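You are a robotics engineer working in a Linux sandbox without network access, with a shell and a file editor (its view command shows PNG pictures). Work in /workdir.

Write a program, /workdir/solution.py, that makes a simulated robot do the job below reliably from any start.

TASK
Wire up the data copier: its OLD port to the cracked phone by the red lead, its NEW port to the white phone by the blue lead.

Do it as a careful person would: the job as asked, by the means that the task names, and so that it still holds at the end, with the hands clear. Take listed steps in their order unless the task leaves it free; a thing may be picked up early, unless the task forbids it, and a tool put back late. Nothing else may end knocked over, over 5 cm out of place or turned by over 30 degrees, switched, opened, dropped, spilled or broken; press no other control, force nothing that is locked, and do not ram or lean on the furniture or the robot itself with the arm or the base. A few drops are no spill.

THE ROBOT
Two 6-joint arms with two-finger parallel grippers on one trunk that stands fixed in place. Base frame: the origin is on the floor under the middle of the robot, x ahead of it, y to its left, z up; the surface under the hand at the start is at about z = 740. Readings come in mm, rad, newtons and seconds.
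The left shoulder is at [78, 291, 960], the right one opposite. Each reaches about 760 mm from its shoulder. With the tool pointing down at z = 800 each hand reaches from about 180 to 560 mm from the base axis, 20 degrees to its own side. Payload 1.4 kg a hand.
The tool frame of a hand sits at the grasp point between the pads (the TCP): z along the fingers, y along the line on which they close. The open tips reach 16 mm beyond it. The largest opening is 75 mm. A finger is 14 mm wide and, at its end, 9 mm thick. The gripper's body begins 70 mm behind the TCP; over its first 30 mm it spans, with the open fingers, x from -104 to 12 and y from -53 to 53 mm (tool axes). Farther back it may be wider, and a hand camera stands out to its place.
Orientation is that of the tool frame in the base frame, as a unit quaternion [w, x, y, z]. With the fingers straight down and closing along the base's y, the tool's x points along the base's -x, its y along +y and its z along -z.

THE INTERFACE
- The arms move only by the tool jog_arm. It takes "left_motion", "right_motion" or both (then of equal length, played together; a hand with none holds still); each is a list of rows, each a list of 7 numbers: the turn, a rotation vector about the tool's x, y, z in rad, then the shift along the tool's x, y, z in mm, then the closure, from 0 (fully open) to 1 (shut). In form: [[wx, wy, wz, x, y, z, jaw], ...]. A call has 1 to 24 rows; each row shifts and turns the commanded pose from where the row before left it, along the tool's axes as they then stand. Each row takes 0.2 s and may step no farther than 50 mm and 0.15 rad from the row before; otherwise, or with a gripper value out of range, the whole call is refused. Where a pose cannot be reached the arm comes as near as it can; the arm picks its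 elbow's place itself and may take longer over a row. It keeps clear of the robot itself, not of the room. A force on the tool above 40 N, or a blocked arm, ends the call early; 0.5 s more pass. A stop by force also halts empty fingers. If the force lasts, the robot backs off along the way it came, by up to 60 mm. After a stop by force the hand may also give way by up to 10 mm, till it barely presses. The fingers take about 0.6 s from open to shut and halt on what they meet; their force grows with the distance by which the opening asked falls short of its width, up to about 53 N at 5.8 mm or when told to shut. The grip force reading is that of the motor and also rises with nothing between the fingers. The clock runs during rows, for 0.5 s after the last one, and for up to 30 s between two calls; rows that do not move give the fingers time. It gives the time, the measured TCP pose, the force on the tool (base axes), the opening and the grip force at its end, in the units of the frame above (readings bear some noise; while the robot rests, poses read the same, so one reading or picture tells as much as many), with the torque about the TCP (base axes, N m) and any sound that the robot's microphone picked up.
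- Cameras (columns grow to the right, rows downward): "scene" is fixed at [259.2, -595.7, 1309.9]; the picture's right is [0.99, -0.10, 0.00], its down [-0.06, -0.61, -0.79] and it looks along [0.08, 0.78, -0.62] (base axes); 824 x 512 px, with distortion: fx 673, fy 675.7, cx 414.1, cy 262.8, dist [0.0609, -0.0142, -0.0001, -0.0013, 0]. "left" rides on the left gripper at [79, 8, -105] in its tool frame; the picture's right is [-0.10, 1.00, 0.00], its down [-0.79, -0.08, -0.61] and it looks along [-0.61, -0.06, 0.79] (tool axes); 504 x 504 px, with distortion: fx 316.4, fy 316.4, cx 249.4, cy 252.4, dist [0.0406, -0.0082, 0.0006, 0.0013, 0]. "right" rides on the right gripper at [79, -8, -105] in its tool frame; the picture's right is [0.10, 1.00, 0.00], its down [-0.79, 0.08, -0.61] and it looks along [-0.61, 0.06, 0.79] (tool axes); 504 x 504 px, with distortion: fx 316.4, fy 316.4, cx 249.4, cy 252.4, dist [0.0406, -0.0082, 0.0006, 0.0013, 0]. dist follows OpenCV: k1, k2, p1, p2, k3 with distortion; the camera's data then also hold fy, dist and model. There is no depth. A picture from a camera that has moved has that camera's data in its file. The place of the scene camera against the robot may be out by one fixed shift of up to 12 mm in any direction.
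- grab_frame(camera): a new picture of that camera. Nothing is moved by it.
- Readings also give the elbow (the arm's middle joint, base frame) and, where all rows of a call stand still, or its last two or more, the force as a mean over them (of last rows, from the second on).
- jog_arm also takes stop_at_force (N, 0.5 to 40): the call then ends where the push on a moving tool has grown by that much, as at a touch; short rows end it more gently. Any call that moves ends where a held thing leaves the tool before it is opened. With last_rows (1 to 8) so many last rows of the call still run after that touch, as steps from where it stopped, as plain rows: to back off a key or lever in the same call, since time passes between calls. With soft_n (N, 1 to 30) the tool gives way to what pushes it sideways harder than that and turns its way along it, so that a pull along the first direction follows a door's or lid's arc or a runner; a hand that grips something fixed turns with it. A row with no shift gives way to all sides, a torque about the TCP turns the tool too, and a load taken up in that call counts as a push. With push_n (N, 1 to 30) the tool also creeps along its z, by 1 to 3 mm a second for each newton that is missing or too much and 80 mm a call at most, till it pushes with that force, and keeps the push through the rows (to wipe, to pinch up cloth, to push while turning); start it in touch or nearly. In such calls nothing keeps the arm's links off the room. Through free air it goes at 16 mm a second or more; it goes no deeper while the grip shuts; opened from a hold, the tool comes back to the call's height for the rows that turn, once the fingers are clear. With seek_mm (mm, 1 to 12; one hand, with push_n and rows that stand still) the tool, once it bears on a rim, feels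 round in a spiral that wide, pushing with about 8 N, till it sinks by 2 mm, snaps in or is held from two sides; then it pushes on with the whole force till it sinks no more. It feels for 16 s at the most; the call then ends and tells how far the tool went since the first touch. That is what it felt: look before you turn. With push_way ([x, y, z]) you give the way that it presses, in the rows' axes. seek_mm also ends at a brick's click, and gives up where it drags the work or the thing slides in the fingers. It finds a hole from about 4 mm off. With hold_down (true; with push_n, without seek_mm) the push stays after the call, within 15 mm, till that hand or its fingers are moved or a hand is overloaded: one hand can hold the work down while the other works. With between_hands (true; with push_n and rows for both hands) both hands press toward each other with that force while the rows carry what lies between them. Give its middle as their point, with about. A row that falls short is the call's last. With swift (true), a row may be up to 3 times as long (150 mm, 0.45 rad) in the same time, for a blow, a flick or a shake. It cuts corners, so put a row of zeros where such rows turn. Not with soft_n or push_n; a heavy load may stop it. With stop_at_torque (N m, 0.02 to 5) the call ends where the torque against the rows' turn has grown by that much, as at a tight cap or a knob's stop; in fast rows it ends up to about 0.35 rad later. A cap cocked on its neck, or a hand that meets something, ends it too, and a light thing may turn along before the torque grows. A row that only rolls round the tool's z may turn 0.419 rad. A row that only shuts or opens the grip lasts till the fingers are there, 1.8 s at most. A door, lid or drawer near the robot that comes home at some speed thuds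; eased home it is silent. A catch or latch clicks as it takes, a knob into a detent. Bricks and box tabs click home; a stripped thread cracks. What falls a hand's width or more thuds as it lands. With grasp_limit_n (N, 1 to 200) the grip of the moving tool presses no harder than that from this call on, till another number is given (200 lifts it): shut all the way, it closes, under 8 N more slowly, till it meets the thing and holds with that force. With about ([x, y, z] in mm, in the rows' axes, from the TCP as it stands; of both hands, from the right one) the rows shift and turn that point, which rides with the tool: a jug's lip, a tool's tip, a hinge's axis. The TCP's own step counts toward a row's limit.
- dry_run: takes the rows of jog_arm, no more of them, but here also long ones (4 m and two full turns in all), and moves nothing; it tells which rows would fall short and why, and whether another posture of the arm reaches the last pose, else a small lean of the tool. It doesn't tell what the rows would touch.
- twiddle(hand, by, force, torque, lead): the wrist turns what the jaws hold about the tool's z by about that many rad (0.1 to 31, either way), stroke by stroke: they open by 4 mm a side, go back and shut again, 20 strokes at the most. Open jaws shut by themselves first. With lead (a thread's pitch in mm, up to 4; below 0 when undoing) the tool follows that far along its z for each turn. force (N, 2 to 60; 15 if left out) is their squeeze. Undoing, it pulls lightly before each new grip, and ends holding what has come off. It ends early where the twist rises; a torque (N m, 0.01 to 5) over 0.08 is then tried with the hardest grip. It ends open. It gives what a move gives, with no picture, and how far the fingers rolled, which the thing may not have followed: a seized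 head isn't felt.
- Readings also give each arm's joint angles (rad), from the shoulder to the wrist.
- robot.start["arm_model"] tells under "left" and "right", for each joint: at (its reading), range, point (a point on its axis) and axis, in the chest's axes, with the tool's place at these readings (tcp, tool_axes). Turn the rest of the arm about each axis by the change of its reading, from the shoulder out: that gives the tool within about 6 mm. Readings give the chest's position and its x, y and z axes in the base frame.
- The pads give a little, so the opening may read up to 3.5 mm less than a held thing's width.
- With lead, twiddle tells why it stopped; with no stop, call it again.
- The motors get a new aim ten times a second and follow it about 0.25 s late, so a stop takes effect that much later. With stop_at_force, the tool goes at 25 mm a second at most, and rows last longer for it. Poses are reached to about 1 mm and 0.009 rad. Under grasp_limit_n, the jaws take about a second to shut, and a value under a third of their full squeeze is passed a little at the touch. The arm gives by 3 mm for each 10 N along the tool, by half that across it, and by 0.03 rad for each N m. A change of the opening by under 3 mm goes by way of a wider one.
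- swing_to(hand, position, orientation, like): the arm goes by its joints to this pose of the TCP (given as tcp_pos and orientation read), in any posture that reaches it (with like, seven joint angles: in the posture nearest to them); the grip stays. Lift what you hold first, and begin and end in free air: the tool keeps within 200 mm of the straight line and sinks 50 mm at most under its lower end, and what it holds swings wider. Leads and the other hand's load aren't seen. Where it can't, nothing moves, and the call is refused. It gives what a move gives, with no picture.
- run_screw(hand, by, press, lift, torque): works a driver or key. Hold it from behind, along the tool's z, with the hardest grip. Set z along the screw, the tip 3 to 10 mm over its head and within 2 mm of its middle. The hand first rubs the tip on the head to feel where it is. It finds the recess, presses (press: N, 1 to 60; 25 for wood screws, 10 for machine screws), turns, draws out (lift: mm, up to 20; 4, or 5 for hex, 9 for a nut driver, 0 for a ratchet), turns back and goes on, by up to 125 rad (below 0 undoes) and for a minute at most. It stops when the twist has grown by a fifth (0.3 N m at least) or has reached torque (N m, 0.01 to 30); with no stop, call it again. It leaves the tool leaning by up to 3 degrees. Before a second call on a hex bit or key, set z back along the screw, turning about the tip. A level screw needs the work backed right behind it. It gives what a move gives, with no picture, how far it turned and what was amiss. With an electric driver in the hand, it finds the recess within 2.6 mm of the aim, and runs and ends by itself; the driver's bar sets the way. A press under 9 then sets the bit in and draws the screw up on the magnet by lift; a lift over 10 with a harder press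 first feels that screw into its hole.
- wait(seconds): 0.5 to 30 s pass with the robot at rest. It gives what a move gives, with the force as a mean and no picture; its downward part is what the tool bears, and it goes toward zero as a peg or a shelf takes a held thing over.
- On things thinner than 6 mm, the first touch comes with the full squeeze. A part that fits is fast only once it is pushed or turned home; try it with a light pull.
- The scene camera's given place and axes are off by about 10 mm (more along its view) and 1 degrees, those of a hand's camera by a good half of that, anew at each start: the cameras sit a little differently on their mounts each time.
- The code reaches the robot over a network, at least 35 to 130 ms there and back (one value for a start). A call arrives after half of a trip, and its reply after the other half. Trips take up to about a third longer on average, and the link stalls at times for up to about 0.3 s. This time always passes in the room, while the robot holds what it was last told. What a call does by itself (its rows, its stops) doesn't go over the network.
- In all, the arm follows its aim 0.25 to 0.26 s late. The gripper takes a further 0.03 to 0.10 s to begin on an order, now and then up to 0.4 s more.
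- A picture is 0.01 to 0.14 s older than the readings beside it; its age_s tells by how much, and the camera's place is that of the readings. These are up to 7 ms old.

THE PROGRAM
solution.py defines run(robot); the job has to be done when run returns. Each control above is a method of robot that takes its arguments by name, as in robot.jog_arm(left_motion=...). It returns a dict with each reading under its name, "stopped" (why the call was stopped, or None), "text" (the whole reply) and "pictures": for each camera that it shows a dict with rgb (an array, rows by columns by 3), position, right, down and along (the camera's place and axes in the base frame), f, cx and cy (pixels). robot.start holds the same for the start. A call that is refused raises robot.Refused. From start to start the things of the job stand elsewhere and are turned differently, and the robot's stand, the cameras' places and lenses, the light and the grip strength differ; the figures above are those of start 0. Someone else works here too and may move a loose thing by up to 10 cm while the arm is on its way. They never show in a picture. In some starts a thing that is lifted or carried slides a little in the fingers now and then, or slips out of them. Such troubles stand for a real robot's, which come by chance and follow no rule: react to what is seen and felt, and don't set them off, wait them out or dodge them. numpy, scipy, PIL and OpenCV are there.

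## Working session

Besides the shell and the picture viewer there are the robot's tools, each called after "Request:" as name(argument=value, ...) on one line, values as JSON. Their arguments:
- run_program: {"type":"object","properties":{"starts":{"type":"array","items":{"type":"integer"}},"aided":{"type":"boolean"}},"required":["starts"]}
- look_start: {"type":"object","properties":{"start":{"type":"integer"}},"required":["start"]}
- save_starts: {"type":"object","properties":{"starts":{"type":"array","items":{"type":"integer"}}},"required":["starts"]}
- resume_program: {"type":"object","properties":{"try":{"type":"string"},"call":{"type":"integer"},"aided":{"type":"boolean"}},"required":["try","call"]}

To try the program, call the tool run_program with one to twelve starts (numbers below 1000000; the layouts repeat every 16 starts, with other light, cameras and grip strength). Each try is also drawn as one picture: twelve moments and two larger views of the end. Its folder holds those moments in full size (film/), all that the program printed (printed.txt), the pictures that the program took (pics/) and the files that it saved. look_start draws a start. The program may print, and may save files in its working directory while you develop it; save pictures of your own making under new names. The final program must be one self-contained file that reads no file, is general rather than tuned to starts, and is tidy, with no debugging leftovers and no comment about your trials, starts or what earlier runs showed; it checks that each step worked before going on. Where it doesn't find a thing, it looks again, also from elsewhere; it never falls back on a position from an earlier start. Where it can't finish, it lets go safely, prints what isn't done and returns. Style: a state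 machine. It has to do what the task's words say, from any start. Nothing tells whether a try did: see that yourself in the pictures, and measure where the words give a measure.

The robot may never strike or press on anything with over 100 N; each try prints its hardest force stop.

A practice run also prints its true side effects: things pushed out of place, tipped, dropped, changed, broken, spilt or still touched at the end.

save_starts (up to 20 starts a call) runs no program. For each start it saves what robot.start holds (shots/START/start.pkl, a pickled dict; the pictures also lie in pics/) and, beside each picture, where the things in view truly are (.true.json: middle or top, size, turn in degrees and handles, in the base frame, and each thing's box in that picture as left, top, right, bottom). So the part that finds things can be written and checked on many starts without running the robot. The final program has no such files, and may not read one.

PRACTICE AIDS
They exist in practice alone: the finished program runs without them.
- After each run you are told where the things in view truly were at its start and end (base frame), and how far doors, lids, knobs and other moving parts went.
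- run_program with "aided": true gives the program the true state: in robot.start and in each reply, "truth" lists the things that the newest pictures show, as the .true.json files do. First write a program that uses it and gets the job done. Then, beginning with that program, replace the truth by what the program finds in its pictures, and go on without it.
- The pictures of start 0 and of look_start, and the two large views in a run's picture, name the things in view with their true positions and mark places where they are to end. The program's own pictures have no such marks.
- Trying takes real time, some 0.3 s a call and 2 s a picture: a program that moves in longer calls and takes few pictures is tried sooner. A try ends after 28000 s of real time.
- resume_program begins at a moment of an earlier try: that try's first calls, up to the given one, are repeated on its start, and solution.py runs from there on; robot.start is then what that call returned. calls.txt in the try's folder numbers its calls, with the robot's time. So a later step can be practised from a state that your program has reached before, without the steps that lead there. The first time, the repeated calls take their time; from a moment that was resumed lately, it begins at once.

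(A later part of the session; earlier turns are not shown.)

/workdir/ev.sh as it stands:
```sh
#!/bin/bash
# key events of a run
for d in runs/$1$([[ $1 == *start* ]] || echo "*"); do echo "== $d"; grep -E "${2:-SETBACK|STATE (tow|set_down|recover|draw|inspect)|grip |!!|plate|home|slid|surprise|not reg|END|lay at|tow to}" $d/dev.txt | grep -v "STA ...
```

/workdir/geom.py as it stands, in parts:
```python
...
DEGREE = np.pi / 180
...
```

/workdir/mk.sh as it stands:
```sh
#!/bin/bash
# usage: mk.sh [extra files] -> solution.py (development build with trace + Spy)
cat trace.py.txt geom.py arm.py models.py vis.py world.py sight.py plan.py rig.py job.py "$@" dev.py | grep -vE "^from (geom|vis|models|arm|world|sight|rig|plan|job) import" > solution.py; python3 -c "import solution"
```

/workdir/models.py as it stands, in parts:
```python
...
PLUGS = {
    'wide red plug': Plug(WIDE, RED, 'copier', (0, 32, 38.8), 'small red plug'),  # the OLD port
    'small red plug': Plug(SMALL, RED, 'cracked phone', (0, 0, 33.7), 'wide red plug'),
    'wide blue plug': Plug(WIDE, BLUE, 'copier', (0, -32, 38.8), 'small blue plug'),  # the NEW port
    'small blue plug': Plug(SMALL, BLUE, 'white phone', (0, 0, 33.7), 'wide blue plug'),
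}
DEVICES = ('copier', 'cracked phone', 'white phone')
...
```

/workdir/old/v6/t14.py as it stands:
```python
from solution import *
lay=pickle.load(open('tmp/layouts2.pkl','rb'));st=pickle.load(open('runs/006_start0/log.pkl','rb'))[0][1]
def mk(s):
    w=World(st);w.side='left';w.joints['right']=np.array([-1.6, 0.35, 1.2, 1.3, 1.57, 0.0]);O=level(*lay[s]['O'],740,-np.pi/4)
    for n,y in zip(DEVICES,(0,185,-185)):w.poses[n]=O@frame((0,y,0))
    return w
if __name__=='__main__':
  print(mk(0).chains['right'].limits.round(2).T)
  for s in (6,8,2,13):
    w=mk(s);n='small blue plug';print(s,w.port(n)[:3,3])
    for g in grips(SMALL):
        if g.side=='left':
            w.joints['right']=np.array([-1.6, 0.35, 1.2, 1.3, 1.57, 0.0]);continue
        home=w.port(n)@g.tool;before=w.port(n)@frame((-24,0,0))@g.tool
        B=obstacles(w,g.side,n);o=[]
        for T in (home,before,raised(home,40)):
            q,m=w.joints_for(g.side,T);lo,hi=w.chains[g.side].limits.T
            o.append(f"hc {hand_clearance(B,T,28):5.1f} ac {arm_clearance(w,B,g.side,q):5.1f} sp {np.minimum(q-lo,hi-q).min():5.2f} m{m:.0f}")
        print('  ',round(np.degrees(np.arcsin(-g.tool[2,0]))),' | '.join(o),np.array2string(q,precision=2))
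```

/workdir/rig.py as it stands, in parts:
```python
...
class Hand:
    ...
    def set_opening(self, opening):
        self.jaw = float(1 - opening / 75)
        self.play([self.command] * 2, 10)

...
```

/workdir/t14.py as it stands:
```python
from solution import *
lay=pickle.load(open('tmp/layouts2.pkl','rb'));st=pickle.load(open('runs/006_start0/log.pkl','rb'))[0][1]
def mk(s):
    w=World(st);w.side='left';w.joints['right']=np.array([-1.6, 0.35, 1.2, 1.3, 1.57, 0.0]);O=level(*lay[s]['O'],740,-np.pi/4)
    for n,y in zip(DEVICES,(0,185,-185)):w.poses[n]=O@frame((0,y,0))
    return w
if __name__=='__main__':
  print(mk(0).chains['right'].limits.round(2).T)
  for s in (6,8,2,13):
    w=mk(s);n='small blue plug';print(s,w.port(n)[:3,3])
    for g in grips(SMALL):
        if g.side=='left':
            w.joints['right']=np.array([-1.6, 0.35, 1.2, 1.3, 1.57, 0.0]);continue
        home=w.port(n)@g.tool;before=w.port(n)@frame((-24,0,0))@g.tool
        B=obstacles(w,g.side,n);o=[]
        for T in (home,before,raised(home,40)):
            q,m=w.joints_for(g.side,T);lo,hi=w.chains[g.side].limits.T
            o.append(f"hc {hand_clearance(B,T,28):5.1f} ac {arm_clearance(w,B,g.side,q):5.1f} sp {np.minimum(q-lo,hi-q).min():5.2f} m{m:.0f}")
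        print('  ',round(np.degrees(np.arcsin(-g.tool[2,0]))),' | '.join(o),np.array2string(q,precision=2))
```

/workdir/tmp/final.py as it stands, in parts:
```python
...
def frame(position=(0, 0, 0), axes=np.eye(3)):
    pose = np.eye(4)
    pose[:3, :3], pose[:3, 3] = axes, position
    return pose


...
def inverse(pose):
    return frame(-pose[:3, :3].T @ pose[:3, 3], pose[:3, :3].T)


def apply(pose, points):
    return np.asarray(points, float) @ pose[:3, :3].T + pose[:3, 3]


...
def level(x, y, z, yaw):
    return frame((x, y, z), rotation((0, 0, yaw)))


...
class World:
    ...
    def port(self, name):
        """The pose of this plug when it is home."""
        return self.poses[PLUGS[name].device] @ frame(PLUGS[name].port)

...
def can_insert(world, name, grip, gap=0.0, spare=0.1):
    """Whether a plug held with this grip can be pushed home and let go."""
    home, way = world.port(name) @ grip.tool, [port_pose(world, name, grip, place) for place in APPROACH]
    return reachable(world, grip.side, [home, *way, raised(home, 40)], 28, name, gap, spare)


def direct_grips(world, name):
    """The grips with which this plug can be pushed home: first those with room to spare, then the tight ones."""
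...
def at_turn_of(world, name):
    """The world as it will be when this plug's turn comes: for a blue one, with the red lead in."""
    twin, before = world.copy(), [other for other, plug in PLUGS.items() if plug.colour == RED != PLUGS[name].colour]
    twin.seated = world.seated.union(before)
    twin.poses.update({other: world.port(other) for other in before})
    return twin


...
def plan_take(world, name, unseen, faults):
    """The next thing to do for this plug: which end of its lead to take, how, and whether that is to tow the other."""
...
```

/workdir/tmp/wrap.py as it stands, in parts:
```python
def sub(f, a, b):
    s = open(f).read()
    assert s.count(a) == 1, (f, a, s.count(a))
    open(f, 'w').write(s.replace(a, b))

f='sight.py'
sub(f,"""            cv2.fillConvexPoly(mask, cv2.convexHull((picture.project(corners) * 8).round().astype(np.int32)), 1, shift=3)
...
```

Request:
run_program(starts=[2016,2022,2024,2035], aided=true)

```text
start 2016: the program ran to its end; ended at 686 s after 238 calls; force stops 0; side effects: none; picture: runs/030_start2016/film.png
truly, at the start (base frame, mm): red data lead middle [439.0, 135.0, 742.0]; wide red plug middle [395.0, 28.0, 744.0], turned -151.0 degrees; small red plug middle [539.0, 83.0, 744.0], turned -169.0 degrees; blue data lead middle [267.0, -18.0, 742.0]; wide blue plug middle [362.0, -83.0, 744.0], turned -176.0 degrees; small blue plug middle [211.0, -116.0, 744.0], turned -158.0 degrees; mailer left inner wall middle [164.0, -267.0, 741.0], turned to 0.0 degrees (shut 90.0, open 0.0)
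truly, at the end (base frame, mm): red data lead middle [453.0, 55.0, 756.0]; wide red plug middle [457.0, -59.0, 777.0], turned -135.0 degrees; small red plug middle [566.0, 49.0, 774.0], turned -135.0 degrees; blue data lead middle [293.0, -80.0, 754.0]; wide blue plug middle [409.0, -30.0, 771.0], turned -116.0 degrees; small blue plug middle [304.0, -212.0, 774.0], turned -135.0 degrees; mailer right lid wing middle [67.0, -614.0, 741.0], turned to 0.0 degrees (shut 90.0, open 0.0); mailer lid middle [146.0, -535.0, 741.0], turned to -0.0 degrees (shut 90.0, open 0.0); mailer right back ear middle [-2.0, -557.0, 741.0], turned to 0.0 degrees (shut 90.0, open 0.0); mailer back wall middle [84.0, -473.0, 741.0], turned to -0.0 degrees (shut 90.0, open 0.0); mailer tuck flap middle [205.0, -594.0, 741.0], turned to -0.0 degrees (shut 90.0, open 0.0); mailer leaflet middle [278.0, -738.0, 873.0], turned -135.0 degrees; mailer left lid wing middle [224.0, -457.0, 741.0], turned to 0.0 degrees (shut 90.0, open 0.0); mailer right outer wall middle [-72.0, -503.0, 741.0], turned to -0.0 degrees (shut 90.0, open 0.0); mailer right wall top middle [-97.0, -528.0, 741.0], turned to 0.0 degrees (shut 90.0, open 0.0); mailer right inner wall middle [-122.0, -553.0, 741.0], turned to 0.0 degrees (shut 90.0, open 0.0)
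truly, parts that move: mailer left inner wall turns from 90 (shut) to 0 (open) degrees: 0 at the start, 0 to 0 on the way, 0 at the end; mailer left wall top turns from 90 (shut) to 0 (open) degrees: 0 at the start, 0 to 0 on the way, 0 at the end; mailer left outer wall turns from 90 (shut) to 0 (open) degrees: -0 at the start, -0 to -0 on the way, -0 at the end; mailer left back ear turns from 90 (shut) to 0 (open) degrees: 0 at the start, 0 to 0 on the way, 0 at the end; mailer left lid wing turns from 90 (shut) to 0 (open) degrees: 0 at the start, 0 to 0 on the way, 0 at the end; mailer back wall turns from 90 (shut) to 0 (open) degrees: -0 at the start, -0 to -0 on the way, -0 at the end; mailer lid turns from 90 (shut) to 0 (open) degrees: -0 at the start, -0 to -0 on the way, -0 at the end; mailer tuck flap turns from 90 (shut) to 0 (open) degrees: -0 at the start, -0 to -0 on the way, -0 at the end
wide blue plug: the arm was stopped on its way
wide blue plug: the plug has been moved
wide blue plug: the plug is no longer where it was
wide blue plug: the plug is no longer where it was
wide blue plug: the plug is no longer where it was
wide blue plug: the plug is no longer where it was
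wide blue plug: the plug is not seen in the fingers
wide blue plug: the arm was stopped on its way
wide blue plug: neither end of the lead can be taken
wide blue plug: -0.0013333333333331865 is not a number from 0 to 1
wide blue plug: -0.0013333333333331865 is not a number from 0 to 1
wide blue plug: -0.0013333333333331865 is not a number from 0 to 1
wide blue plug: -0.0013333333333331865 is not a number from 0 to 1
wide blue plug: -0.0013333333333331865 is not a number from 0 to 1
wide blue plug: -0.0013333333333331865 is not a number from 0 to 1
wide blue plug: -0.0013333333333331865 is not a number from 0 to 1
wide blue plug: -0.0013333333333331865 is not a number from 0 to 1
wide blue plug: -0.0013333333333331865 is not a number from 0 to 1
Not done: the wide blue plug is not in the copier.

start 2022: the program ran to its end; ended at 459 s after 219 calls; force stops 0; side effects: none; picture: runs/030_start2022/film.png
truly, at the start (base frame, mm): red data lead middle [395.0, -7.0, 742.0]; wide red plug middle [407.0, -122.0, 744.0], turned -122.0 degrees; small red plug middle [507.0, -3.0, 744.0], turned -140.0 degrees; blue data lead middle [180.0, -188.0, 742.0]; wide blue plug middle [296.0, -177.0, 744.0], turned -136.0 degrees; small blue plug middle [200.0, -299.0, 744.0], turned -118.0 degrees; mailer left outer wall middle [43.0, -459.0, 741.0], turned to -0.0 degrees (shut 90.0, open 0.0); mailer left back ear middle [97.0, -529.0, 741.0], turned to 0.0 degrees (shut 90.0, open 0.0)
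truly, at the end (base frame, mm): red data lead middle [382.0, -85.0, 762.0]; wide red plug middle [387.0, -200.0, 779.0], turned -135.0 degrees; small red plug middle [495.0, -92.0, 774.0], turned -135.0 degrees; blue data lead middle [226.0, -241.0, 761.0]; wide blue plug middle [342.0, -245.0, 779.0], turned -135.0 degrees; small blue plug middle [234.0, -354.0, 774.0], turned -135.0 degrees; mailer left outer wall middle [43.0, -459.0, 741.0], turned to -0.0 degrees (shut 90.0, open 0.0); mailer left back ear middle [97.0, -529.0, 741.0], turned to 0.0 degrees (shut 90.0, open 0.0)
truly, parts that move: mailer left outer wall turns from 90 (shut) to 0 (open) degrees: -0 at the start, -0 to -0 on the way, -0 at the end; mailer left back ear turns from 90 (shut) to 0 (open) degrees: 0 at the start, 0 to 0 on the way, 0 at the end; mailer left inner wall turns from 90 (shut) to 0 (open) degrees: 0 at the start, 0 to 0 on the way, 0 at the end; mailer left lid wing turns from 90 (shut) to 0 (open) degrees: 0 at the start, 0 to 0 on the way, 0 at the end; mailer back wall turns from 90 (shut) to 0 (open) degrees: -0 at the start, -0 to -0 on the way, -0 at the end; mailer lid turns from 90 (shut) to 0 (open) degrees: -0 at the start, -0 to -0 on the way, -0 at the end; mailer left wall top turns from 90 (shut) to 0 (open) degrees: 0 at the start, 0 to 0 on the way, 0 at the end; mailer tuck flap turns from 90 (shut) to 0 (open) degrees: -0 at the start, -0 to -0 on the way, -0 at the end
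All four plugs are home.

start 2024: the program ran to its end; ended at 512 s after 264 calls; force stops 0; side effects: none; picture: runs/030_start2024/film.png
truly, at the start (base frame, mm): red data lead middle [464.0, 76.0, 742.0]; wide red plug middle [434.0, -36.0, 744.0], turned -143.0 degrees; small red plug middle [570.0, 39.0, 744.0], turned -161.0 degrees; blue data lead middle [135.0, -154.0, 742.0]; wide blue plug middle [238.0, -101.0, 744.0], turned -115.0 degrees; small blue plug middle [194.0, -250.0, 744.0], turned -97.0 degrees
truly, at the end (base frame, mm): red data lead middle [382.0, -15.0, 761.0]; wide red plug middle [387.0, -129.0, 778.0], turned -135.0 degrees; small red plug middle [495.0, -22.0, 774.0], turned -135.0 degrees; blue data lead middle [226.0, -170.0, 763.0]; wide blue plug middle [342.0, -175.0, 779.0], turned -135.0 degrees; small blue plug middle [234.0, -283.0, 774.0], turned -135.0 degrees; mailer left inner wall middle [93.0, -338.0, 741.0], turned to 0.0 degrees (shut 90.0, open 0.0); mailer left lid wing middle [154.0, -527.0, 741.0], turned to 0.0 degrees (shut 90.0, open 0.0)
truly, parts that move: mailer left inner wall turns from 90 (shut) to 0 (open) degrees: 0 at the start, 0 to 0 on the way, 0 at the end; mailer left lid wing turns from 90 (shut) to 0 (open) degrees: 0 at the start, 0 to 0 on the way, 0 at the end; mailer tuck flap turns from 90 (shut) to 0 (open) degrees: -0 at the start, -0 to -0 on the way, -0 at the end; mailer lid turns from 90 (shut) to 0 (open) degrees: -0 at the start, -0 to -0 on the way, -0 at the end; mailer left wall top turns from 90 (shut) to 0 (open) degrees: 0 at the start, 0 to 0 on the way, 0 at the end; mailer left back ear turns from 90 (shut) to 0 (open) degrees: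 0 at the start, 0 to 0 on the way, 0 at the end; mailer left outer wall turns from 90 (shut) to 0 (open) degrees: -0 at the start, -0 to -0 on the way, -0 at the end
wide red plug: the arm was stopped on its way
wide blue plug: the arm was stopped on its way
small blue plug: the plug is not seen in the fingers
All four plugs are home.

start 2035: the program ran to its end; ended at 345 s after 191 calls; force stops 0; side effects: none; picture: runs/030_start2035/film.png
truly, at the start (base frame, mm): red data lead middle [463.0, 50.0, 742.0]; wide red plug middle [459.0, -65.0, 744.0], turned -130.0 degrees; small red plug middle [575.0, 37.0, 744.0], turned -148.0 degrees; blue data lead middle [221.0, -202.0, 742.0]; wide blue plug middle [336.0, -191.0, 744.0], turned -136.0 degrees; small blue plug middle [240.0, -313.0, 744.0], turned -118.0 degrees; mailer left inner wall middle [164.0, -338.0, 741.0], turned to 0.0 degrees (shut 90.0, open 0.0); mailer left wall top middle [139.0, -363.0, 741.0], turned to 0.0 degrees (shut 90.0, open 0.0); mailer left outer wall middle [114.0, -388.0, 741.0], turned to -0.0 degrees (shut 90.0, open 0.0)
truly, at the end (base frame, mm): red data lead middle [453.0, -14.0, 763.0]; wide red plug middle [457.0, -130.0, 779.0], turned -135.0 degrees; small red plug middle [566.0, -21.0, 774.0], turned -135.0 degrees; blue data lead middle [297.0, -170.0, 764.0]; wide blue plug middle [412.0, -175.0, 780.0], turned -135.0 degrees; small blue plug middle [304.0, -283.0, 774.0], turned -135.0 degrees; mailer left inner wall middle [164.0, -338.0, 741.0], turned to 0.0 degrees (shut 90.0, open 0.0); mailer left wall top middle [139.0, -363.0, 741.0], turned to 0.0 degrees (shut 90.0, open 0.0); mailer left outer wall middle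 [114.0, -388.0, 741.0], turned to -0.0 degrees (shut 90.0, open 0.0); mailer left back ear middle [168.0, -458.0, 741.0], turned to 0.0 degrees (shut 90.0, open 0.0); mailer left lid wing middle [224.0, -527.0, 741.0], turned to 0.0 degrees (shut 90.0, open 0.0)
truly, parts that move: mailer left inner wall turns from 90 (shut) to 0 (open) degrees: 0 at the start, 0 to 0 on the way, 0 at the end; mailer left wall top turns from 90 (shut) to 0 (open) degrees: 0 at the start, 0 to 0 on the way, 0 at the end; mailer left outer wall turns from 90 (shut) to 0 (open) degrees: -0 at the start, -0 to -0 on the way, -0 at the end; mailer left back ear turns from 90 (shut) to 0 (open) degrees: 0 at the start, 0 to 0 on the way, 0 at the end; mailer lid turns from 90 (shut) to 0 (open) degrees: -0 at the start, -0 to -0 on the way, -0 at the end; mailer left lid wing turns from 90 (shut) to 0 (open) degrees: 0 at the start, 0 to 0 on the way, 0 at the end; mailer tuck flap turns from 90 (shut) to 0 (open) degrees: -0 at the start, -0 to -0 on the way, -0 at the end; mailer back wall turns from 90 (shut) to 0 (open) degrees: -0 at the start, -0 to -0 on the way, -0 at the end
wide blue plug: the arm was stopped on its way
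All four plugs are home.
```

```bash
cd /workdir && ./ev.sh 030_start2016 "SETBACK|STATE|grip |!!|home|slid|surprise|not reg|END|lay at|tow to|FAULT|patch|miss" | awk '/FAULT/{f=1} f' | head -120
```

```text
c26 p11   FAULT slide
c35 p15 STATE enter wide red plug
c41 p18 STATE seat wide red plug
c42 p18   !!  snap
c45 p20 STATE release wide red plug
c50 p22   home wide red plug 0.94 [ 0.1 -0.1  0.  -0.2  0.1 -0.3]
c50 p22 STATE choose wide red plug
c50 p22 STATE locate small red plug
c52 p23  patch [258. 139.] [('small red plug', 0.9)]
c52 p23   grip small red plug left tilt 28 turn 0 open 32 tow False [-40. 186.   1.  32.]
c52 p23 STATE grasp small red plug
c54 p24   miss [-0.8  0.5 52.9] (7, 0, 0.85) 0.91
c56 p25   miss [-0.1  2.3 30.7] (6, 0, 0.87) 0.91
c58 p26   miss [-0.   0.9 10.3] (6, 0, 0.89) 0.91
c60 p27   miss [0.8 0.9 0.5] (6, 0, 0.88) 0.91
c63 p28 STATE carry small red plug
c71 p32 STATE enter small red plug
c78 p35   !!  snap
c79 p36 STATE seat small red plug
c81 p37 STATE release small red plug
c86 p39   home small red plug 0.95 [-0.4  0.1  0.2 -0.2 -1.2 -0.1]
c86 p39 STATE choose small red plug
c86 p39 STATE locate small blue plug
c88 p40  patch [10. 37.] [('wide blue plug', 0.66), ('small blue plug', 0.63)]
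c88 p40  patch [260. 144.] [('wide blue plug', 0.91), ('small blue plug', 0.46)]
c90 p41  patch [439.  65.] [('wide blue plug', 0.9), ('small blue plug', 0.5)]
c90 p41  patch [198. 121.] [('wide blue plug', 0.38), ('small blue plug', 0.92)]
c90 p41   grip wide blue plug left tilt 34 turn 0 open 36 tow True [ -54.  -63. -136. -189.]
c90 p41 STATE grasp wide blue plug
c92 p42   miss [ 0.4 -1.4 55.1] (8, 0, 0.87) 0.91
c94 p43   miss [-0.6 -0.1 29.9] (6, 0, 0.89) 0.91
c96 p44   miss [ 0.2  0.7 12.5] (6, 0, 0.81) 0.91
c98 p45   miss [-0.3  1.   1.1] (6, 0, 0.77) 0.89
c100 p46   miss [-0.7  1.1  1.3] (6, 0, 0.76) 0.9
c103 p47   tow to [ -27.4  186.7   75.  -109.9  -99.7    4. ]
c103 p47   FAULT drop 18 22
c104 p47 SETBACK the arm was stopped on its way
c104 p47 STATE recover wide blue plug
c106 p47 STATE choose wide blue plug
c106 p47 STATE locate small blue plug
c108 p48  patch [202. 145.] [('wide blue plug', 0.91), ('small blue plug', 0.42)]
c110 p49  patch [313. 154.] [('wide blue plug', 0.39), ('small blue plug', 0.94)]
c110 p49   grip small blue plug left tilt 28 turn 0 open 32 tow False [-122. -152.  -25.  123.]
c110 p49 STATE grasp small blue plug
c112 p50   miss [ 0.7 -1.5 54.1] (6, 0, 0.9) 0.92
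c114 p51   miss [ 2.3  1.7 32.8] (6, 0, 0.87) 0.92
c116 p52   miss [-0.7  1.7 11.6] (6, 0, 0.83) 0.9
c118 p53   miss [-1.7 -0.4  0.5] (6, 0, 0.86) 0.89
c121 p54 STATE carry small blue plug
c121 p54   FAULT slide
c130 p58 STATE enter small blue plug
c143 p64   !!  snap
c144 p65 STATE seat small blue plug
c146 p66 STATE release small blue plug
c151 p68   home small blue plug 0.94 [-0.3 -0.   0.2  0.  -2.3 -0.3]
c151 p68 STATE choose small blue plug
c151 p68 STATE locate wide blue plug
c153 p69  patch [170. 122.] [('wide blue plug', 0.8)]
c153 p69   grip wide blue plug right tilt 34 turn 0 open 36 tow False [ -53.   82.   -0. -186.]
c157 p70   surprise 4 (20, 0, 0.18) 0.5
c157 p70   surprise 10 (47, 0, 0.52) 0.5
c157 p70 not registered (47, 0, 0.52)
c157 p70  patch [267. 145.] [('wide blue plug', 0.9)]
c157 p70 STATE grasp wide blue plug
c159 p71  patch [231. 109.] [('wide blue plug', 0.66)]
c159 p71 SETBACK the plug has been moved
c159 p71 STATE recover wide blue plug
c161 p71 STATE choose wide blue plug
c161 p71 STATE locate wide blue plug
c163 p72  patch [235. 157.] [('wide blue plug', 0.9)]
c163 p72   grip wide blue plug left tilt 40 turn 0 open 36 tow False [ -53.   81.    1. -184.]
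c167 p73  patch [232. 148.] [('wide blue plug', 0.81)]
c167 p73 STATE grasp wide blue plug
c169 p74  patch [264. 117.] [('wide blue plug', 0.58)]
c169 p74 SETBACK the plug is no longer where it was
c169 p74 STATE recover wide blue plug
c171 p74 STATE choose wide blue plug
c171 p74 STATE locate wide blue plug
c173 p75  patch [234. 150.] [('wide blue plug', 0.78)]
c173 p75   grip wide blue plug right tilt 40 turn 0 open 36 tow False [ -53.   82.    1. -184.]
c177 p76   surprise 4 (19, 0, 0.35) 0.5
c177 p76   surprise 10 (46, 0, 0.77) 0.5
c177 p76  patch [268. 144.] [('wide blue plug', 0.9)]
c177 p76 STATE grasp wide blue plug
c179 p77  patch [226. 161.] [('wide blue plug', 0.59)]
c179 p77 SETBACK the plug is no longer where it was
c179 p77 STATE recover wide blue plug
c181 p77 STATE choose wide blue plug
c181 p77 STATE locate wide blue plug
c183 p78  patch [231. 156.] [('wide blue plug', 0.9)]
c183 p78   grip wide blue plug left tilt 46 turn 0 open 36 tow False [ -53.   81.    1. -184.]
c187 p79  patch [235. 146.] [('wide blue plug', 0.79)]
c187 p79 STATE grasp wide blue plug
c189 p80  patch [265.  98.] [('wide blue plug', 0.52)]
c189 p80 SETBACK the plug is no longer where it was
c189 p80 STATE recover wide blue plug
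c191 p80 STATE choose wide blue plug
c191 p80 STATE locate wide blue plug
c193 p81  patch [233. 143.] [('wide blue plug', 0.75)]
c193 p81   grip wide blue plug right tilt 46 turn 0 open 36 tow False [ -53.   82.    1. -184.]
c197 p82   surprise 4 (19, 0, 0.3) 0.5
c197 p82   surprise 10 (45, 0, 0.76) 0.5
c197 p82  patch [258. 145.] [('wide blue plug', 0.9)]
c197 p82  patch [  3. 281.] [('wide blue plug', 0.59)]
c197 p82 STATE grasp wide blue plug
c199 p83  patch [233. 159.] [('wide blue plug', 0.52)]
c199 p83 SETBACK the plug is no longer where it was
c199 p83 STATE recover wide blue plug
c201 p83 STATE choose wide blue plug
c201 p83 STATE locate wide blue plug
c203 p84  patch [233. 155.] [('wide blue plug', 0.91)]
c203 p84   grip wide blue plug left tilt 28 turn 0 open 36 tow False [ -53.   81.    2. -183.]
c207 p85  patch [233. 150.] [('wide blue plug', 0.79)]
c207 p85 STATE grasp wide blue plug
c209 p86   miss [ 2.3 -6.4 53.9] (8, 0, 0.86) 0.67
c211 p87   miss [-0.7 -4.5 30.9] (7, 0, 0.88) 0.62
c213 p88   miss [-0.3  0.1 14.1] (6, 0, 0.83) 0.62
c215 p89   miss [2.3 1.6 0.6] (6, 0, 0.69) 0.9
c217 p90   miss [2.6 1.5 0.2] (6, 0, 0.71) 0.9
c219 p91   miss [1.9 1.5 0.3] (6, 0, 0.71) 0.9
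```

View /workdir/runs/030_start2016/film.png

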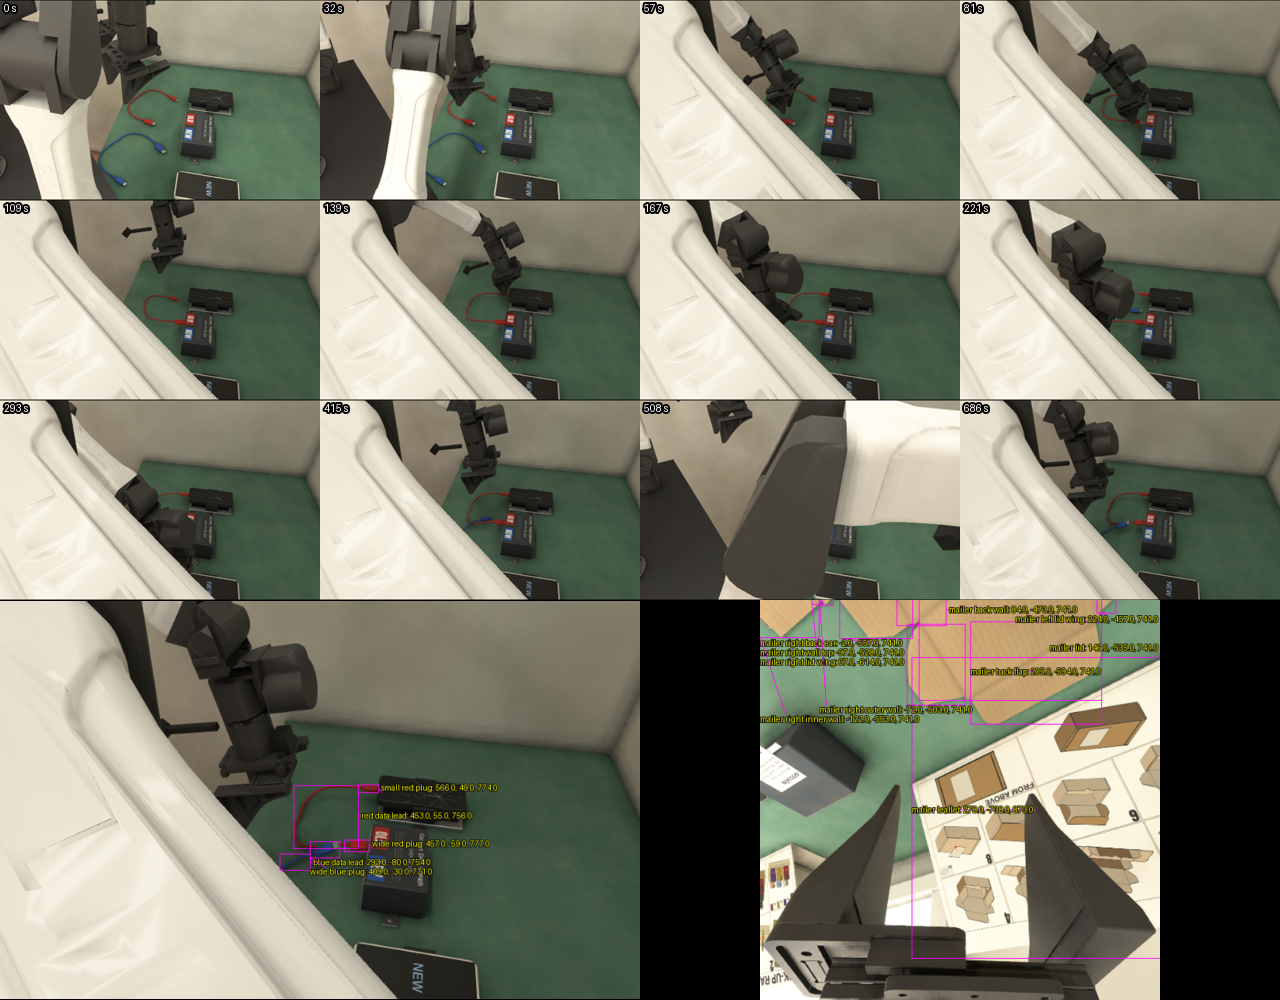

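```bash
cd /workdir && cat pic.py | head -30; ./ev.sh 030_start2016 "SETBACK|STATE|grip |!!|home|slid|surprise|not reg|END|lay at|tow to|FAULT|patch|miss|width|tip" | awk '/^c219/{f=1} f' | head -40; grep -E "^c(153|209|215|219) " runs/030_start2016/dev.txt | cut -c1-200
```

```text
import sys,pickle,cv2,numpy as np,glob
# pic.py RUN:call ... -> tmp/a.png (picture taken at or before that call); env CROP, SC
import os
crop=eval(os.environ.get('CROP','(0,0,504,504)'));sc=float(os.environ.get('SC',.8));cols=int(os.environ.get('COLS',4));ims=[]
for a in sys.argv[1:]:
    run,cs=a.split(':');L=pickle.load(open(f'/workdir/runs/{run}/log.pkl','rb'))
    for c in map(int,cs.split(',')):
        while L[c][0]!='grab_frame':c-=1
        im=list(L[c][1]['pictures'].values())[0]['rgb'][crop[1]:crop[3],crop[0]:crop[2],::-1];im=cv2.resize(im,None,fx=sc,fy=sc,interpolation=cv2.INTER_CUBIC if sc>1 else cv2.INTER_AREA)
        cv2.putText(im,f'{run[9:]}:{c}',(5,16),0,.5,(0,255,255),1);ims.append(im)
cols=min(cols,len(ims))
while len(ims)%cols:ims.append(0*ims[0])
cv2.imwrite('/workdir/tmp/a.png',np.vstack([np.hstack(ims[i:i+cols]) for i in range(0,len(ims),cols)]))
c219 p91   miss [1.9 1.5 0.3] (6, 0, 0.71) 0.9
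c220 p91   width 15.6
c222 p92 SETBACK the plug is not seen in the fingers
c222 p92 STATE recover wide blue plug
c222 p92 STATE carry wide blue plug
c222 p92   FAULT drop 6 12
c223 p92 SETBACK the arm was stopped on its way
c223 p92 STATE recover wide blue plug
c225 p92 STATE choose wide blue plug
c225 p92 STATE locate wide blue plug
c227 p93  patch [243. 147.] [('wide blue plug', 0.64)]
c229 p94  patch [310. 220.] [('wide blue plug', 0.82)]
c229 p94 SETBACK neither end of the lead can be taken
c229 p94 STATE recover wide blue plug
c229 p94 SETBACK -0.0013333333333331865 is not a number from 0 to 1
c229 p94 STATE recover wide blue plug
c229 p94 SETBACK -0.0013333333333331865 is not a number from 0 to 1
c229 p94 STATE recover wide blue plug
c229 p94 SETBACK -0.0013333333333331865 is not a number from 0 to 1
c229 p94 STATE recover wide blue plug
c229 p94 SETBACK -0.0013333333333331865 is not a number from 0 to 1
c229 p94 STATE recover wide blue plug
c229 p94 SETBACK -0.0013333333333331865 is not a number from 0 to 1
c229 p94 STATE recover wide blue plug
c229 p94 SETBACK -0.0013333333333331865 is not a number from 0 to 1
c229 p94 STATE recover wide blue plug
c229 p94 SETBACK -0.0013333333333331865 is not a number from 0 to 1
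c229 p94 STATE recover wide blue plug
c229 p94 SETBACK -0.0013333333333331865 is not a number from 0 to 1
c229 p94 STATE recover wide blue plug
c229 p94 SETBACK -0.0013333333333331865 is not a number from 0 to 1
c229 p94 STATE report wide blue plug
c229 p94 END t 658.2 cpu 309.04
c153 p69  patch [170. 122.] [('wide blue plug', 0.8)]
c153 p69     wide blue plug [453.    7.8 744.8] [ 4.9  1.3 -0.4] (451.0, 4.0, 748.0, -5.0, 77)
c153 p69   grip wide blue plug right tilt 34 turn 0 open 36 tow False [ -53.   82.   -0. -186.]
c209 p86   miss [ 2.3 -6.4 53.9] (8, 0, 0.86) 0.67
c209 p86     wide blue plug [451.3   8.6 744.9] [-4.4  1.4 -0.6] (451.0, 4.0, 748.0, -5.0, 77)
c215 p89   miss [2.3 1.6 0.6] (6, 0, 0.69) 0.9
c215 p89     wide blue plug [450.3   6.8 745.4] [-0.7  4.1 -0.3] (450.0, 3.0, 746.0, -2.0, 86)
c219 p91   miss [1.9 1.5 0.3] (6, 0, 0.71) 0.9
c219 p91     wide blue plug [450.6   6.5 745.3] [-0.7  3.9 -0.3] (450.0, 3.0, 746.0, -2.0, 86)
```

```bash
cd /workdir && SC=0.7 python3 pic.py 030_start2016:153,159,169,179,189,215,222,227
```

```text
(no output)
```

View /workdir/tmp/a.png

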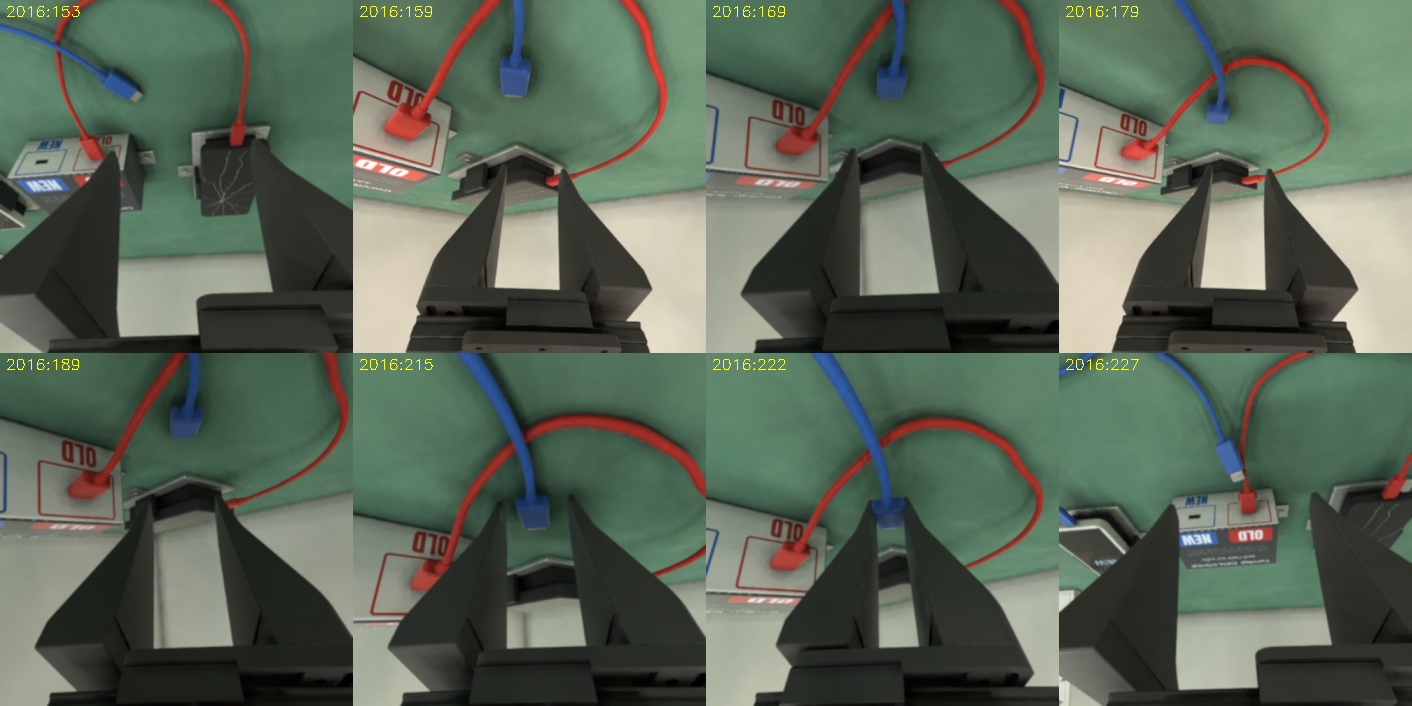

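```bash
cd /workdir && python3 - <<'EOF'
import pickle,numpy as np
np.set_printoptions(precision=0,suppress=True,linewidth=200)
LY=pickle.load(open('tmp/layouts2.pkl','rb'))
print(type(LY)); 
it=LY.items() if isinstance(LY,dict) else enumerate(LY)
for k,v in it:
    if k==0:print(v)
EOF
cat t13.py; cat t44.py
```

```text
<class 'dict'>
{'O': array([445., -91.]), 'wide red plug': (395.0, 28.0, -61.0), 'small red plug': (539.0, 83.0, -79.0), 'wide blue plug': (362.0, -83.0, -86.0), 'small blue plug': (211.0, -116.0, -68.0)}
from t14 import *
import time,sys
def gs(g):
    if g is None:return 'none'
    T=g.tool;return f"{g.side[0]}{round(np.degrees(np.arcsin(-T[2,0])))}"+(f"/{round(np.degrees(np.arctan2(-T[0,1],T[1,1])))}" if T[1,1]<.99 else '')
def cf(w,P):return apply(inverse(w.poses['copier']),P[:3,3])[:2].round()
for s in map(int,sys.argv[1:]):
    w=mk(s);t0=time.time();out=[]
    for n,p in PLUGS.items():
        x,y,a=lay[s][n];w.poses[n]=level(x,y,744,a*DEGREE)@frame(((p.kind.length+8-p.kind.shell_length)/2,0,0))
    for n in ('wide red plug','small red plug','small blue plug','wide blue plug'):
        e,g,T=plan_take(w,n,[],[]);out.append(e[0]+':'+gs(g)+('' if g is None or can_insert(w,e,g) else '*'))
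        if T:
            w.poses[PLUGS[e].partner]=T.arrival;out[-1]+=f' tow {cf(w,T.goal)}{cf(w,T.arrival)}'
            if e!=n:
                e,g,T=plan_take(w,n,[],[]);out.append(e[0]+':'+gs(g)+('' if g is None or can_insert(w,e,g) else '*'))
        w.poses[n]=w.port(n);w.seated.add(n)
    print(s,' | '.join(out),round(time.time()-t0,1),flush=True)
# map of where the wide blue plug can be taken with everything else home
from t14 import *
import sys
w=mk(int(sys.argv[1]));n='wide blue plug'
for o in PLUGS:
    w.poses[o]=w.port(o)
    if o!=n:w.seated.add(o)
for x in (-20,-50,-80,-110,-140):
    row=''
    for y in range(-20,181,25):
        w.poses[n]=laid_flat(w.poses['copier']@level(x,y,0,float(sys.argv[2])*DEGREE),WIDE)
        row+='u' if any(useful_grips(w,n,[])) else 'b' if any(brushing_grips(w,n,[])) else 'B' if any(bold_grips(w,n,[])) else '.'
    print(x,row,flush=True)
```

```bash
cd /workdir && cat t14.py; python3 - <<'EOF'
import pickle,numpy as np
np.set_printoptions(precision=0,suppress=True,linewidth=200)
LY=pickle.load(open('tmp/layouts2.pkl','rb'))
c=np.cos(np.pi/4);R=np.array([[c,c],[-c,c]])  # copier axes (yaw -45) as columns
for k,v in LY.items():
    O=v['O'];s=f'{k:2d} O {O} tbl {R.T@O} '
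    for n in('wide red plug','small red plug','wide blue plug','small blue plug'):
        x,y,a=v[n];s+=f'| {R.T@(np.array([x,y])-O)} {a+45:4.0f} '
    print(s)
EOF
```

```text
from solution import *
lay=pickle.load(open('tmp/layouts2.pkl','rb'));st=pickle.load(open('runs/006_start0/log.pkl','rb'))[0][1]
def mk(s):
    w=World(st);w.side='left';w.joints['right']=np.array([-1.6, 0.35, 1.2, 1.3, 1.57, 0.0]);O=level(*lay[s]['O'],740,-np.pi/4)
    for n,y in zip(DEVICES,(0,185,-185)):w.poses[n]=O@frame((0,y,0))
    return w
if __name__=='__main__':
  print(mk(0).chains['right'].limits.round(2).T)
  for s in (6,8,2,13):
    w=mk(s);n='small blue plug';print(s,w.port(n)[:3,3])
    for g in grips(SMALL):
        if g.side=='left':
            w.joints['right']=np.array([-1.6, 0.35, 1.2, 1.3, 1.57, 0.0]);continue
        home=w.port(n)@g.tool;before=w.port(n)@frame((-24,0,0))@g.tool
        B=obstacles(w,g.side,n);o=[]
        for T in (home,before,raised(home,40)):
            q,m=w.joints_for(g.side,T);lo,hi=w.chains[g.side].limits.T
            o.append(f"hc {hand_clearance(B,T,28):5.1f} ac {arm_clearance(w,B,g.side,q):5.1f} sp {np.minimum(q-lo,hi-q).min():5.2f} m{m:.0f}")
        print('  ',round(np.degrees(np.arcsin(-g.tool[2,0]))),' | '.join(o),np.array2string(q,precision=2))
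 0 O [445. -91.] tbl [379. 251.] | [-120.   49.]  -16 | [-57. 189.]  -34 | [-64. -53.]  -41 | [-148. -183.]  -23 
 1 O [ 445. -162.] tbl [429. 200.] | [-67. 145.]  -22 | [ 10. 278.]  -40 | [-130.   23.]    6 | [ -93. -128.]   24 
 2 O [ 409. -128.] tbl [380. 199.] | [-53.  78.]   12 | [-64. 233.]   -6 | [-173.   30.]   -2 | [-158. -123.]   16 
 3 O [ 444. -162.] tbl [428. 199.] | [-58.  79.]    5 | [-48. 234.]  -13 | [-56. -97.]   -1 | [ -37. -251.]   17 
 4 O [ 409. -127.] tbl [379. 199.] | [-91.  -6.]    9 | [-95. 149.]   -9 | [-117. -105.]   12 | [ -63. -251.]   30 
 5 O [ 410. -126.] tbl [379. 201.] | [-128.   93.]  -25 | [-44. 222.]  -43 | [-41. -35.]  -43 | [-130. -162.]  -25 
 6 O [ 373. -233.] tbl [429.  99.] | [-55. 102.]   13 | [-68. 257.]   -5 | [-94. -15.]   -1 | [ -76. -169.]   17 
 7 O [ 480. -197.] tbl [479. 200.] | [-50. 119.]    2 | [-33. 273.]  -16 | [-187.   -7.]   11 | [-136. -154.]   29 
 8 O [ 374. -162.] tbl [379. 150.] | [-47. 132.]   -8 | [ -4. 281.]  -26 | [-139.  -53.]   20 | [ -65. -189.]   38 
 9 O [ 480. -127.] tbl [430. 249.] | [-55. 106.]   42 | [-141.  234.]   24 | [-161.   -9.]   23 | [ -81. -141.]   41 
10 O [480. -56.] tbl [379. 299.] | [-159.   96.]  -30 | [-63. 218.]  312 | [-108.  -74.]  -13 | [-121. -228.]    5 
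11 O [480. -56.] tbl [379. 300.] | [-66.  35.]    6 | [-60. 190.]  -12 | [ -50. -105.]  -25 | [ -95. -253.]   -7 
12 O [445. -91.] tbl [379. 250.] | [-127.  102.]  -25 | [-43. 231.]  -43 | [-174.   -7.]   32 | [ -75. -126.]   50 
13 O [ 409. -126.] tbl [379. 200.] | [-39. 114.]    2 | [-24. 268.]  -16 | [-80.  13.]  -13 | [ -94. -141.]    5 
14 O [482. -58.] tbl [382. 299.] | [-119.    2.]   10 | [-124.  157.]   -8 | [-81. -72.]    2 | [ -54. -225.]   20 
15 O [ 409. -128.] tbl [380. 199.] | [-74.   3.]   10 | [-80. 157.]   -8 | [-72. -58.]    2 | [ -47. -211.]   20 
```

```bash
cd /workdir && cat > tmp/e.py <<'EOF'
exec(open('tmp/wrap.py').read().split("f='sight.py'")[0])
sub('rig.py',"""        self.jaw = float(1 - opening / 75)
""","""        self.jaw = max(0.0, float(1 - opening / 75))
""")
EOF
python3 tmp/e.py && ./mk.sh && cat > t45.py <<'EOF'
# planner on unseen rig places: t45.py "tx,ty" ... (lead arrangements of the 16 layouts)
from t14 import *
import time,sys,os
c=np.cos(np.pi/4);R=np.array([[c,c],[-c,c]])
def gs(g):
    if g is None:return 'NONE'
    T=g.tool;return f"{g.side[0]}{round(np.degrees(np.arcsin(-T[2,0])))}"+(f"/{round(np.degrees(np.arctan2(-T[0,1],T[1,1])))}" if T[1,1]<.99 else '')
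def cf(w,P):return apply(inverse(w.poses['copier']),P[:3,3])[:2].round()
for a in sys.argv[1:]:
  O=R@np.array(eval(a),float)
  w=mk(0);Oo=level(*O,740,-np.pi/4)
  for n,y in zip(DEVICES,(0,185,-185)):w.poses[n]=Oo@frame((0,y,0))
  print(a,O.round(),'direct:',[[gs(g) for g in direct_grips(at_turn_of(w,n),n)[:4]] for n in PLUGS],flush=True)
  for s in eval(os.environ.get('S','[]')):
    w=mk(0);t0=time.time();out=[]
    for n,y in zip(DEVICES,(0,185,-185)):w.poses[n]=Oo@frame((0,y,0))
    for n,p in PLUGS.items():
        x,y,ang=lay[s][n];x,y=np.array([x,y])-lay[s]['O']+O;w.poses[n]=level(x,y,744,ang*DEGREE)@frame(((p.kind.length+8-p.kind.shell_length)/2,0,0))
    near=min(w.poses[n][0,3] for n in PLUGS)
    for n in ('wide red plug','small red plug','small blue plug','wide blue plug'):
        e,g,T=plan_take(w,n,[],[]);out.append(e[0]+':'+gs(g)+('' if g is None or can_insert(w,e,g) else '*'))
        if T:
            w.poses[PLUGS[e].partner]=T.arrival;out[-1]+=f' tow {cf(w,T.goal)}{cf(w,T.arrival)}'
            if e!=n:
                e,g,T=plan_take(w,n,[],[]);out.append(e[0]+':'+gs(g)+('' if g is None or can_insert(w,e,g) else '*'))
        w.poses[n]=w.port(n);w.seated.add(n)
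    print('  ',s,round(near),' | '.join(out),round(time.time()-t0),flush=True)
EOF
export OMP_NUM_THREADS=1 OPENBLAS_NUM_THREADS=1
python3 t45.py 379,100 379,150 379,350 429,50 429,100 429,150 429,300 429,350 479,50 479,100 479,150 479,250 479,300 529,100 529,200 329,250 329,300
```

```text
379,100 [ 339. -197.] direct: [['l34', 'r34', 'l40', 'r40'], ['l28', 'r28', 'l34', 'r34'], ['l34', 'l28', 'l40'], []]
379,150 [ 374. -162.] direct: [['l34', 'r34', 'l40', 'r40'], ['l28', 'r28', 'l34', 'r34'], ['l34', 'r34', 'l40', 'r40'], ['r8', 'r4']]
379,350 [515. -21.] direct: [['l34', 'l40', 'l46', 'l28'], ['l40', 'l46', 'l34'], ['l34', 'r34', 'l40', 'r40'], ['l28', 'r28', 'l34', 'r34']]
429,50 [ 339. -268.] direct: [['l34', 'r34', 'l40', 'r40'], ['l28', 'r28', 'l34', 'r34'], ['l40', 'r28', 'l46'], []]
429,100 [ 374. -233.] direct: [['l34', 'r34', 'l40', 'r40'], ['r28', 'l34', 'r34', 'l40'], ['l34', 'r34', 'l40', 'r40'], ['r8', 'r4']]
429,150 [ 409. -197.] direct: [['l34', 'r34', 'l40', 'r40'], ['l34', 'r34', 'l40', 'r40'], ['l34', 'r34', 'l40', 'r40'], ['r8', 'r4']]
429,300 [515. -91.] direct: [['l34', 'r34', 'l40', 'r40'], ['l40', 'l46'], ['l34', 'r34', 'l40', 'r40'], ['r28', 'l34', 'r34', 'l40']]
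429,350 [551. -56.] direct: [['l34', 'l40', 'l46'], ['l46'], ['l34', 'r34', 'l40', 'r40'], ['r28', 'l34', 'r34', 'l40']]
479,50 [ 374. -303.] direct: [['r34', 'r40', 'l46', 'r46'], ['r28', 'r34', 'l40', 'r40'], ['r34', 'r40', 'r46', 'r28'], ['r8', 'r4']]
479,100 [ 409. -268.] direct: [['r34', 'r40', 'l46', 'r46'], ['r28', 'r34', 'l40', 'r40'], ['r34', 'r40', 'l46', 'r46'], ['r8', 'r4']]
479,150 [ 445. -233.] direct: [['r34', 'l40', 'r40', 'l46'], ['r40', 'l46', 'r46', 'r28'], ['r34', 'r40', 'l46', 'r46'], ['r28', 'r22', 'r15', 'r8']]
479,250 [ 515. -162.] direct: [['r34', 'l40', 'r40', 'l46'], ['l46'], ['r34', 'l40', 'r40', 'l46'], ['r28', 'r34', 'r40', 'r22']]
479,300 [ 551. -127.] direct: [['l40', 'r40', 'l46', 'r46'], [], ['r34', 'l40', 'r40', 'l46'], ['r28', 'r34', 'r40', 'r22']]
529,100 [ 445. -303.] direct: [['r34', 'r40', 'r46', 'r28'], ['r28', 'r34', 'r40', 'r22'], ['r34', 'r40', 'r46', 'r28'], ['r28', 'r22', 'r15', 'r8']]
529,200 [ 515. -233.] direct: [['r34', 'r40', 'r46', 'r28'], [], ['r34', 'r40', 'r46', 'r28'], ['r28', 'r34', 'r40', 'r22']]
329,250 [409. -56.] direct: [['l34', 'r34', 'l40', 'r40'], ['l28', 'l34', 'l40', 'l22'], ['l34', 'r34', 'l40', 'r40'], ['l15', 'r8', 'r4']]
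329,300 [445. -21.] direct: [['l34', 'r34', 'l40', 'l46'], ['l28', 'l34', 'l40', 'l22'], ['l34', 'r34', 'l40', 'r40'], ['l28', 'r28', 'l34', 'l40']]
```

```bash
cd /workdir && cat > t46.py <<'EOF'
import pickle,glob,numpy as np
n=0
for d in sorted(glob.glob('runs/0[23]*')):
    try:L=pickle.load(open(d+'/log.pkl','rb'))
    except Exception:continue
    first={};worst={};closed=0;was=False
    for i,(k,r) in enumerate(L):
        if k=='jog_arm':
            rows=list(r['args'].values())[0];now=rows[-1][6]==1
            closed+=now and not was;was=now
        for t in r.get('truth',[]):
            if 'plug' not in t['name']:continue
            if closed>(2 if 'blue' in t['name'] else 0):continue
            c=np.array(t['centre']);first.setdefault(t['name'],c);e=np.linalg.norm(c-first[t['name']])
            if e>worst.get(t['name'],(6,))[0]:worst[t['name']]=(round(e),i,closed)
    n+=bool(first)
    if worst:print(d,worst)
print(n)
EOF
python3 t46.py
```

```text
runs/025_start13 {'wide blue plug': (66, 21, 1)}
runs/028_start1453 {'wide blue plug': (95, 21, 1), 'small blue plug': (24, 74, 2)}
runs/029_start2013 {'wide blue plug': (95, 24, 1), 'small blue plug': (24, 61, 2)}
50
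```

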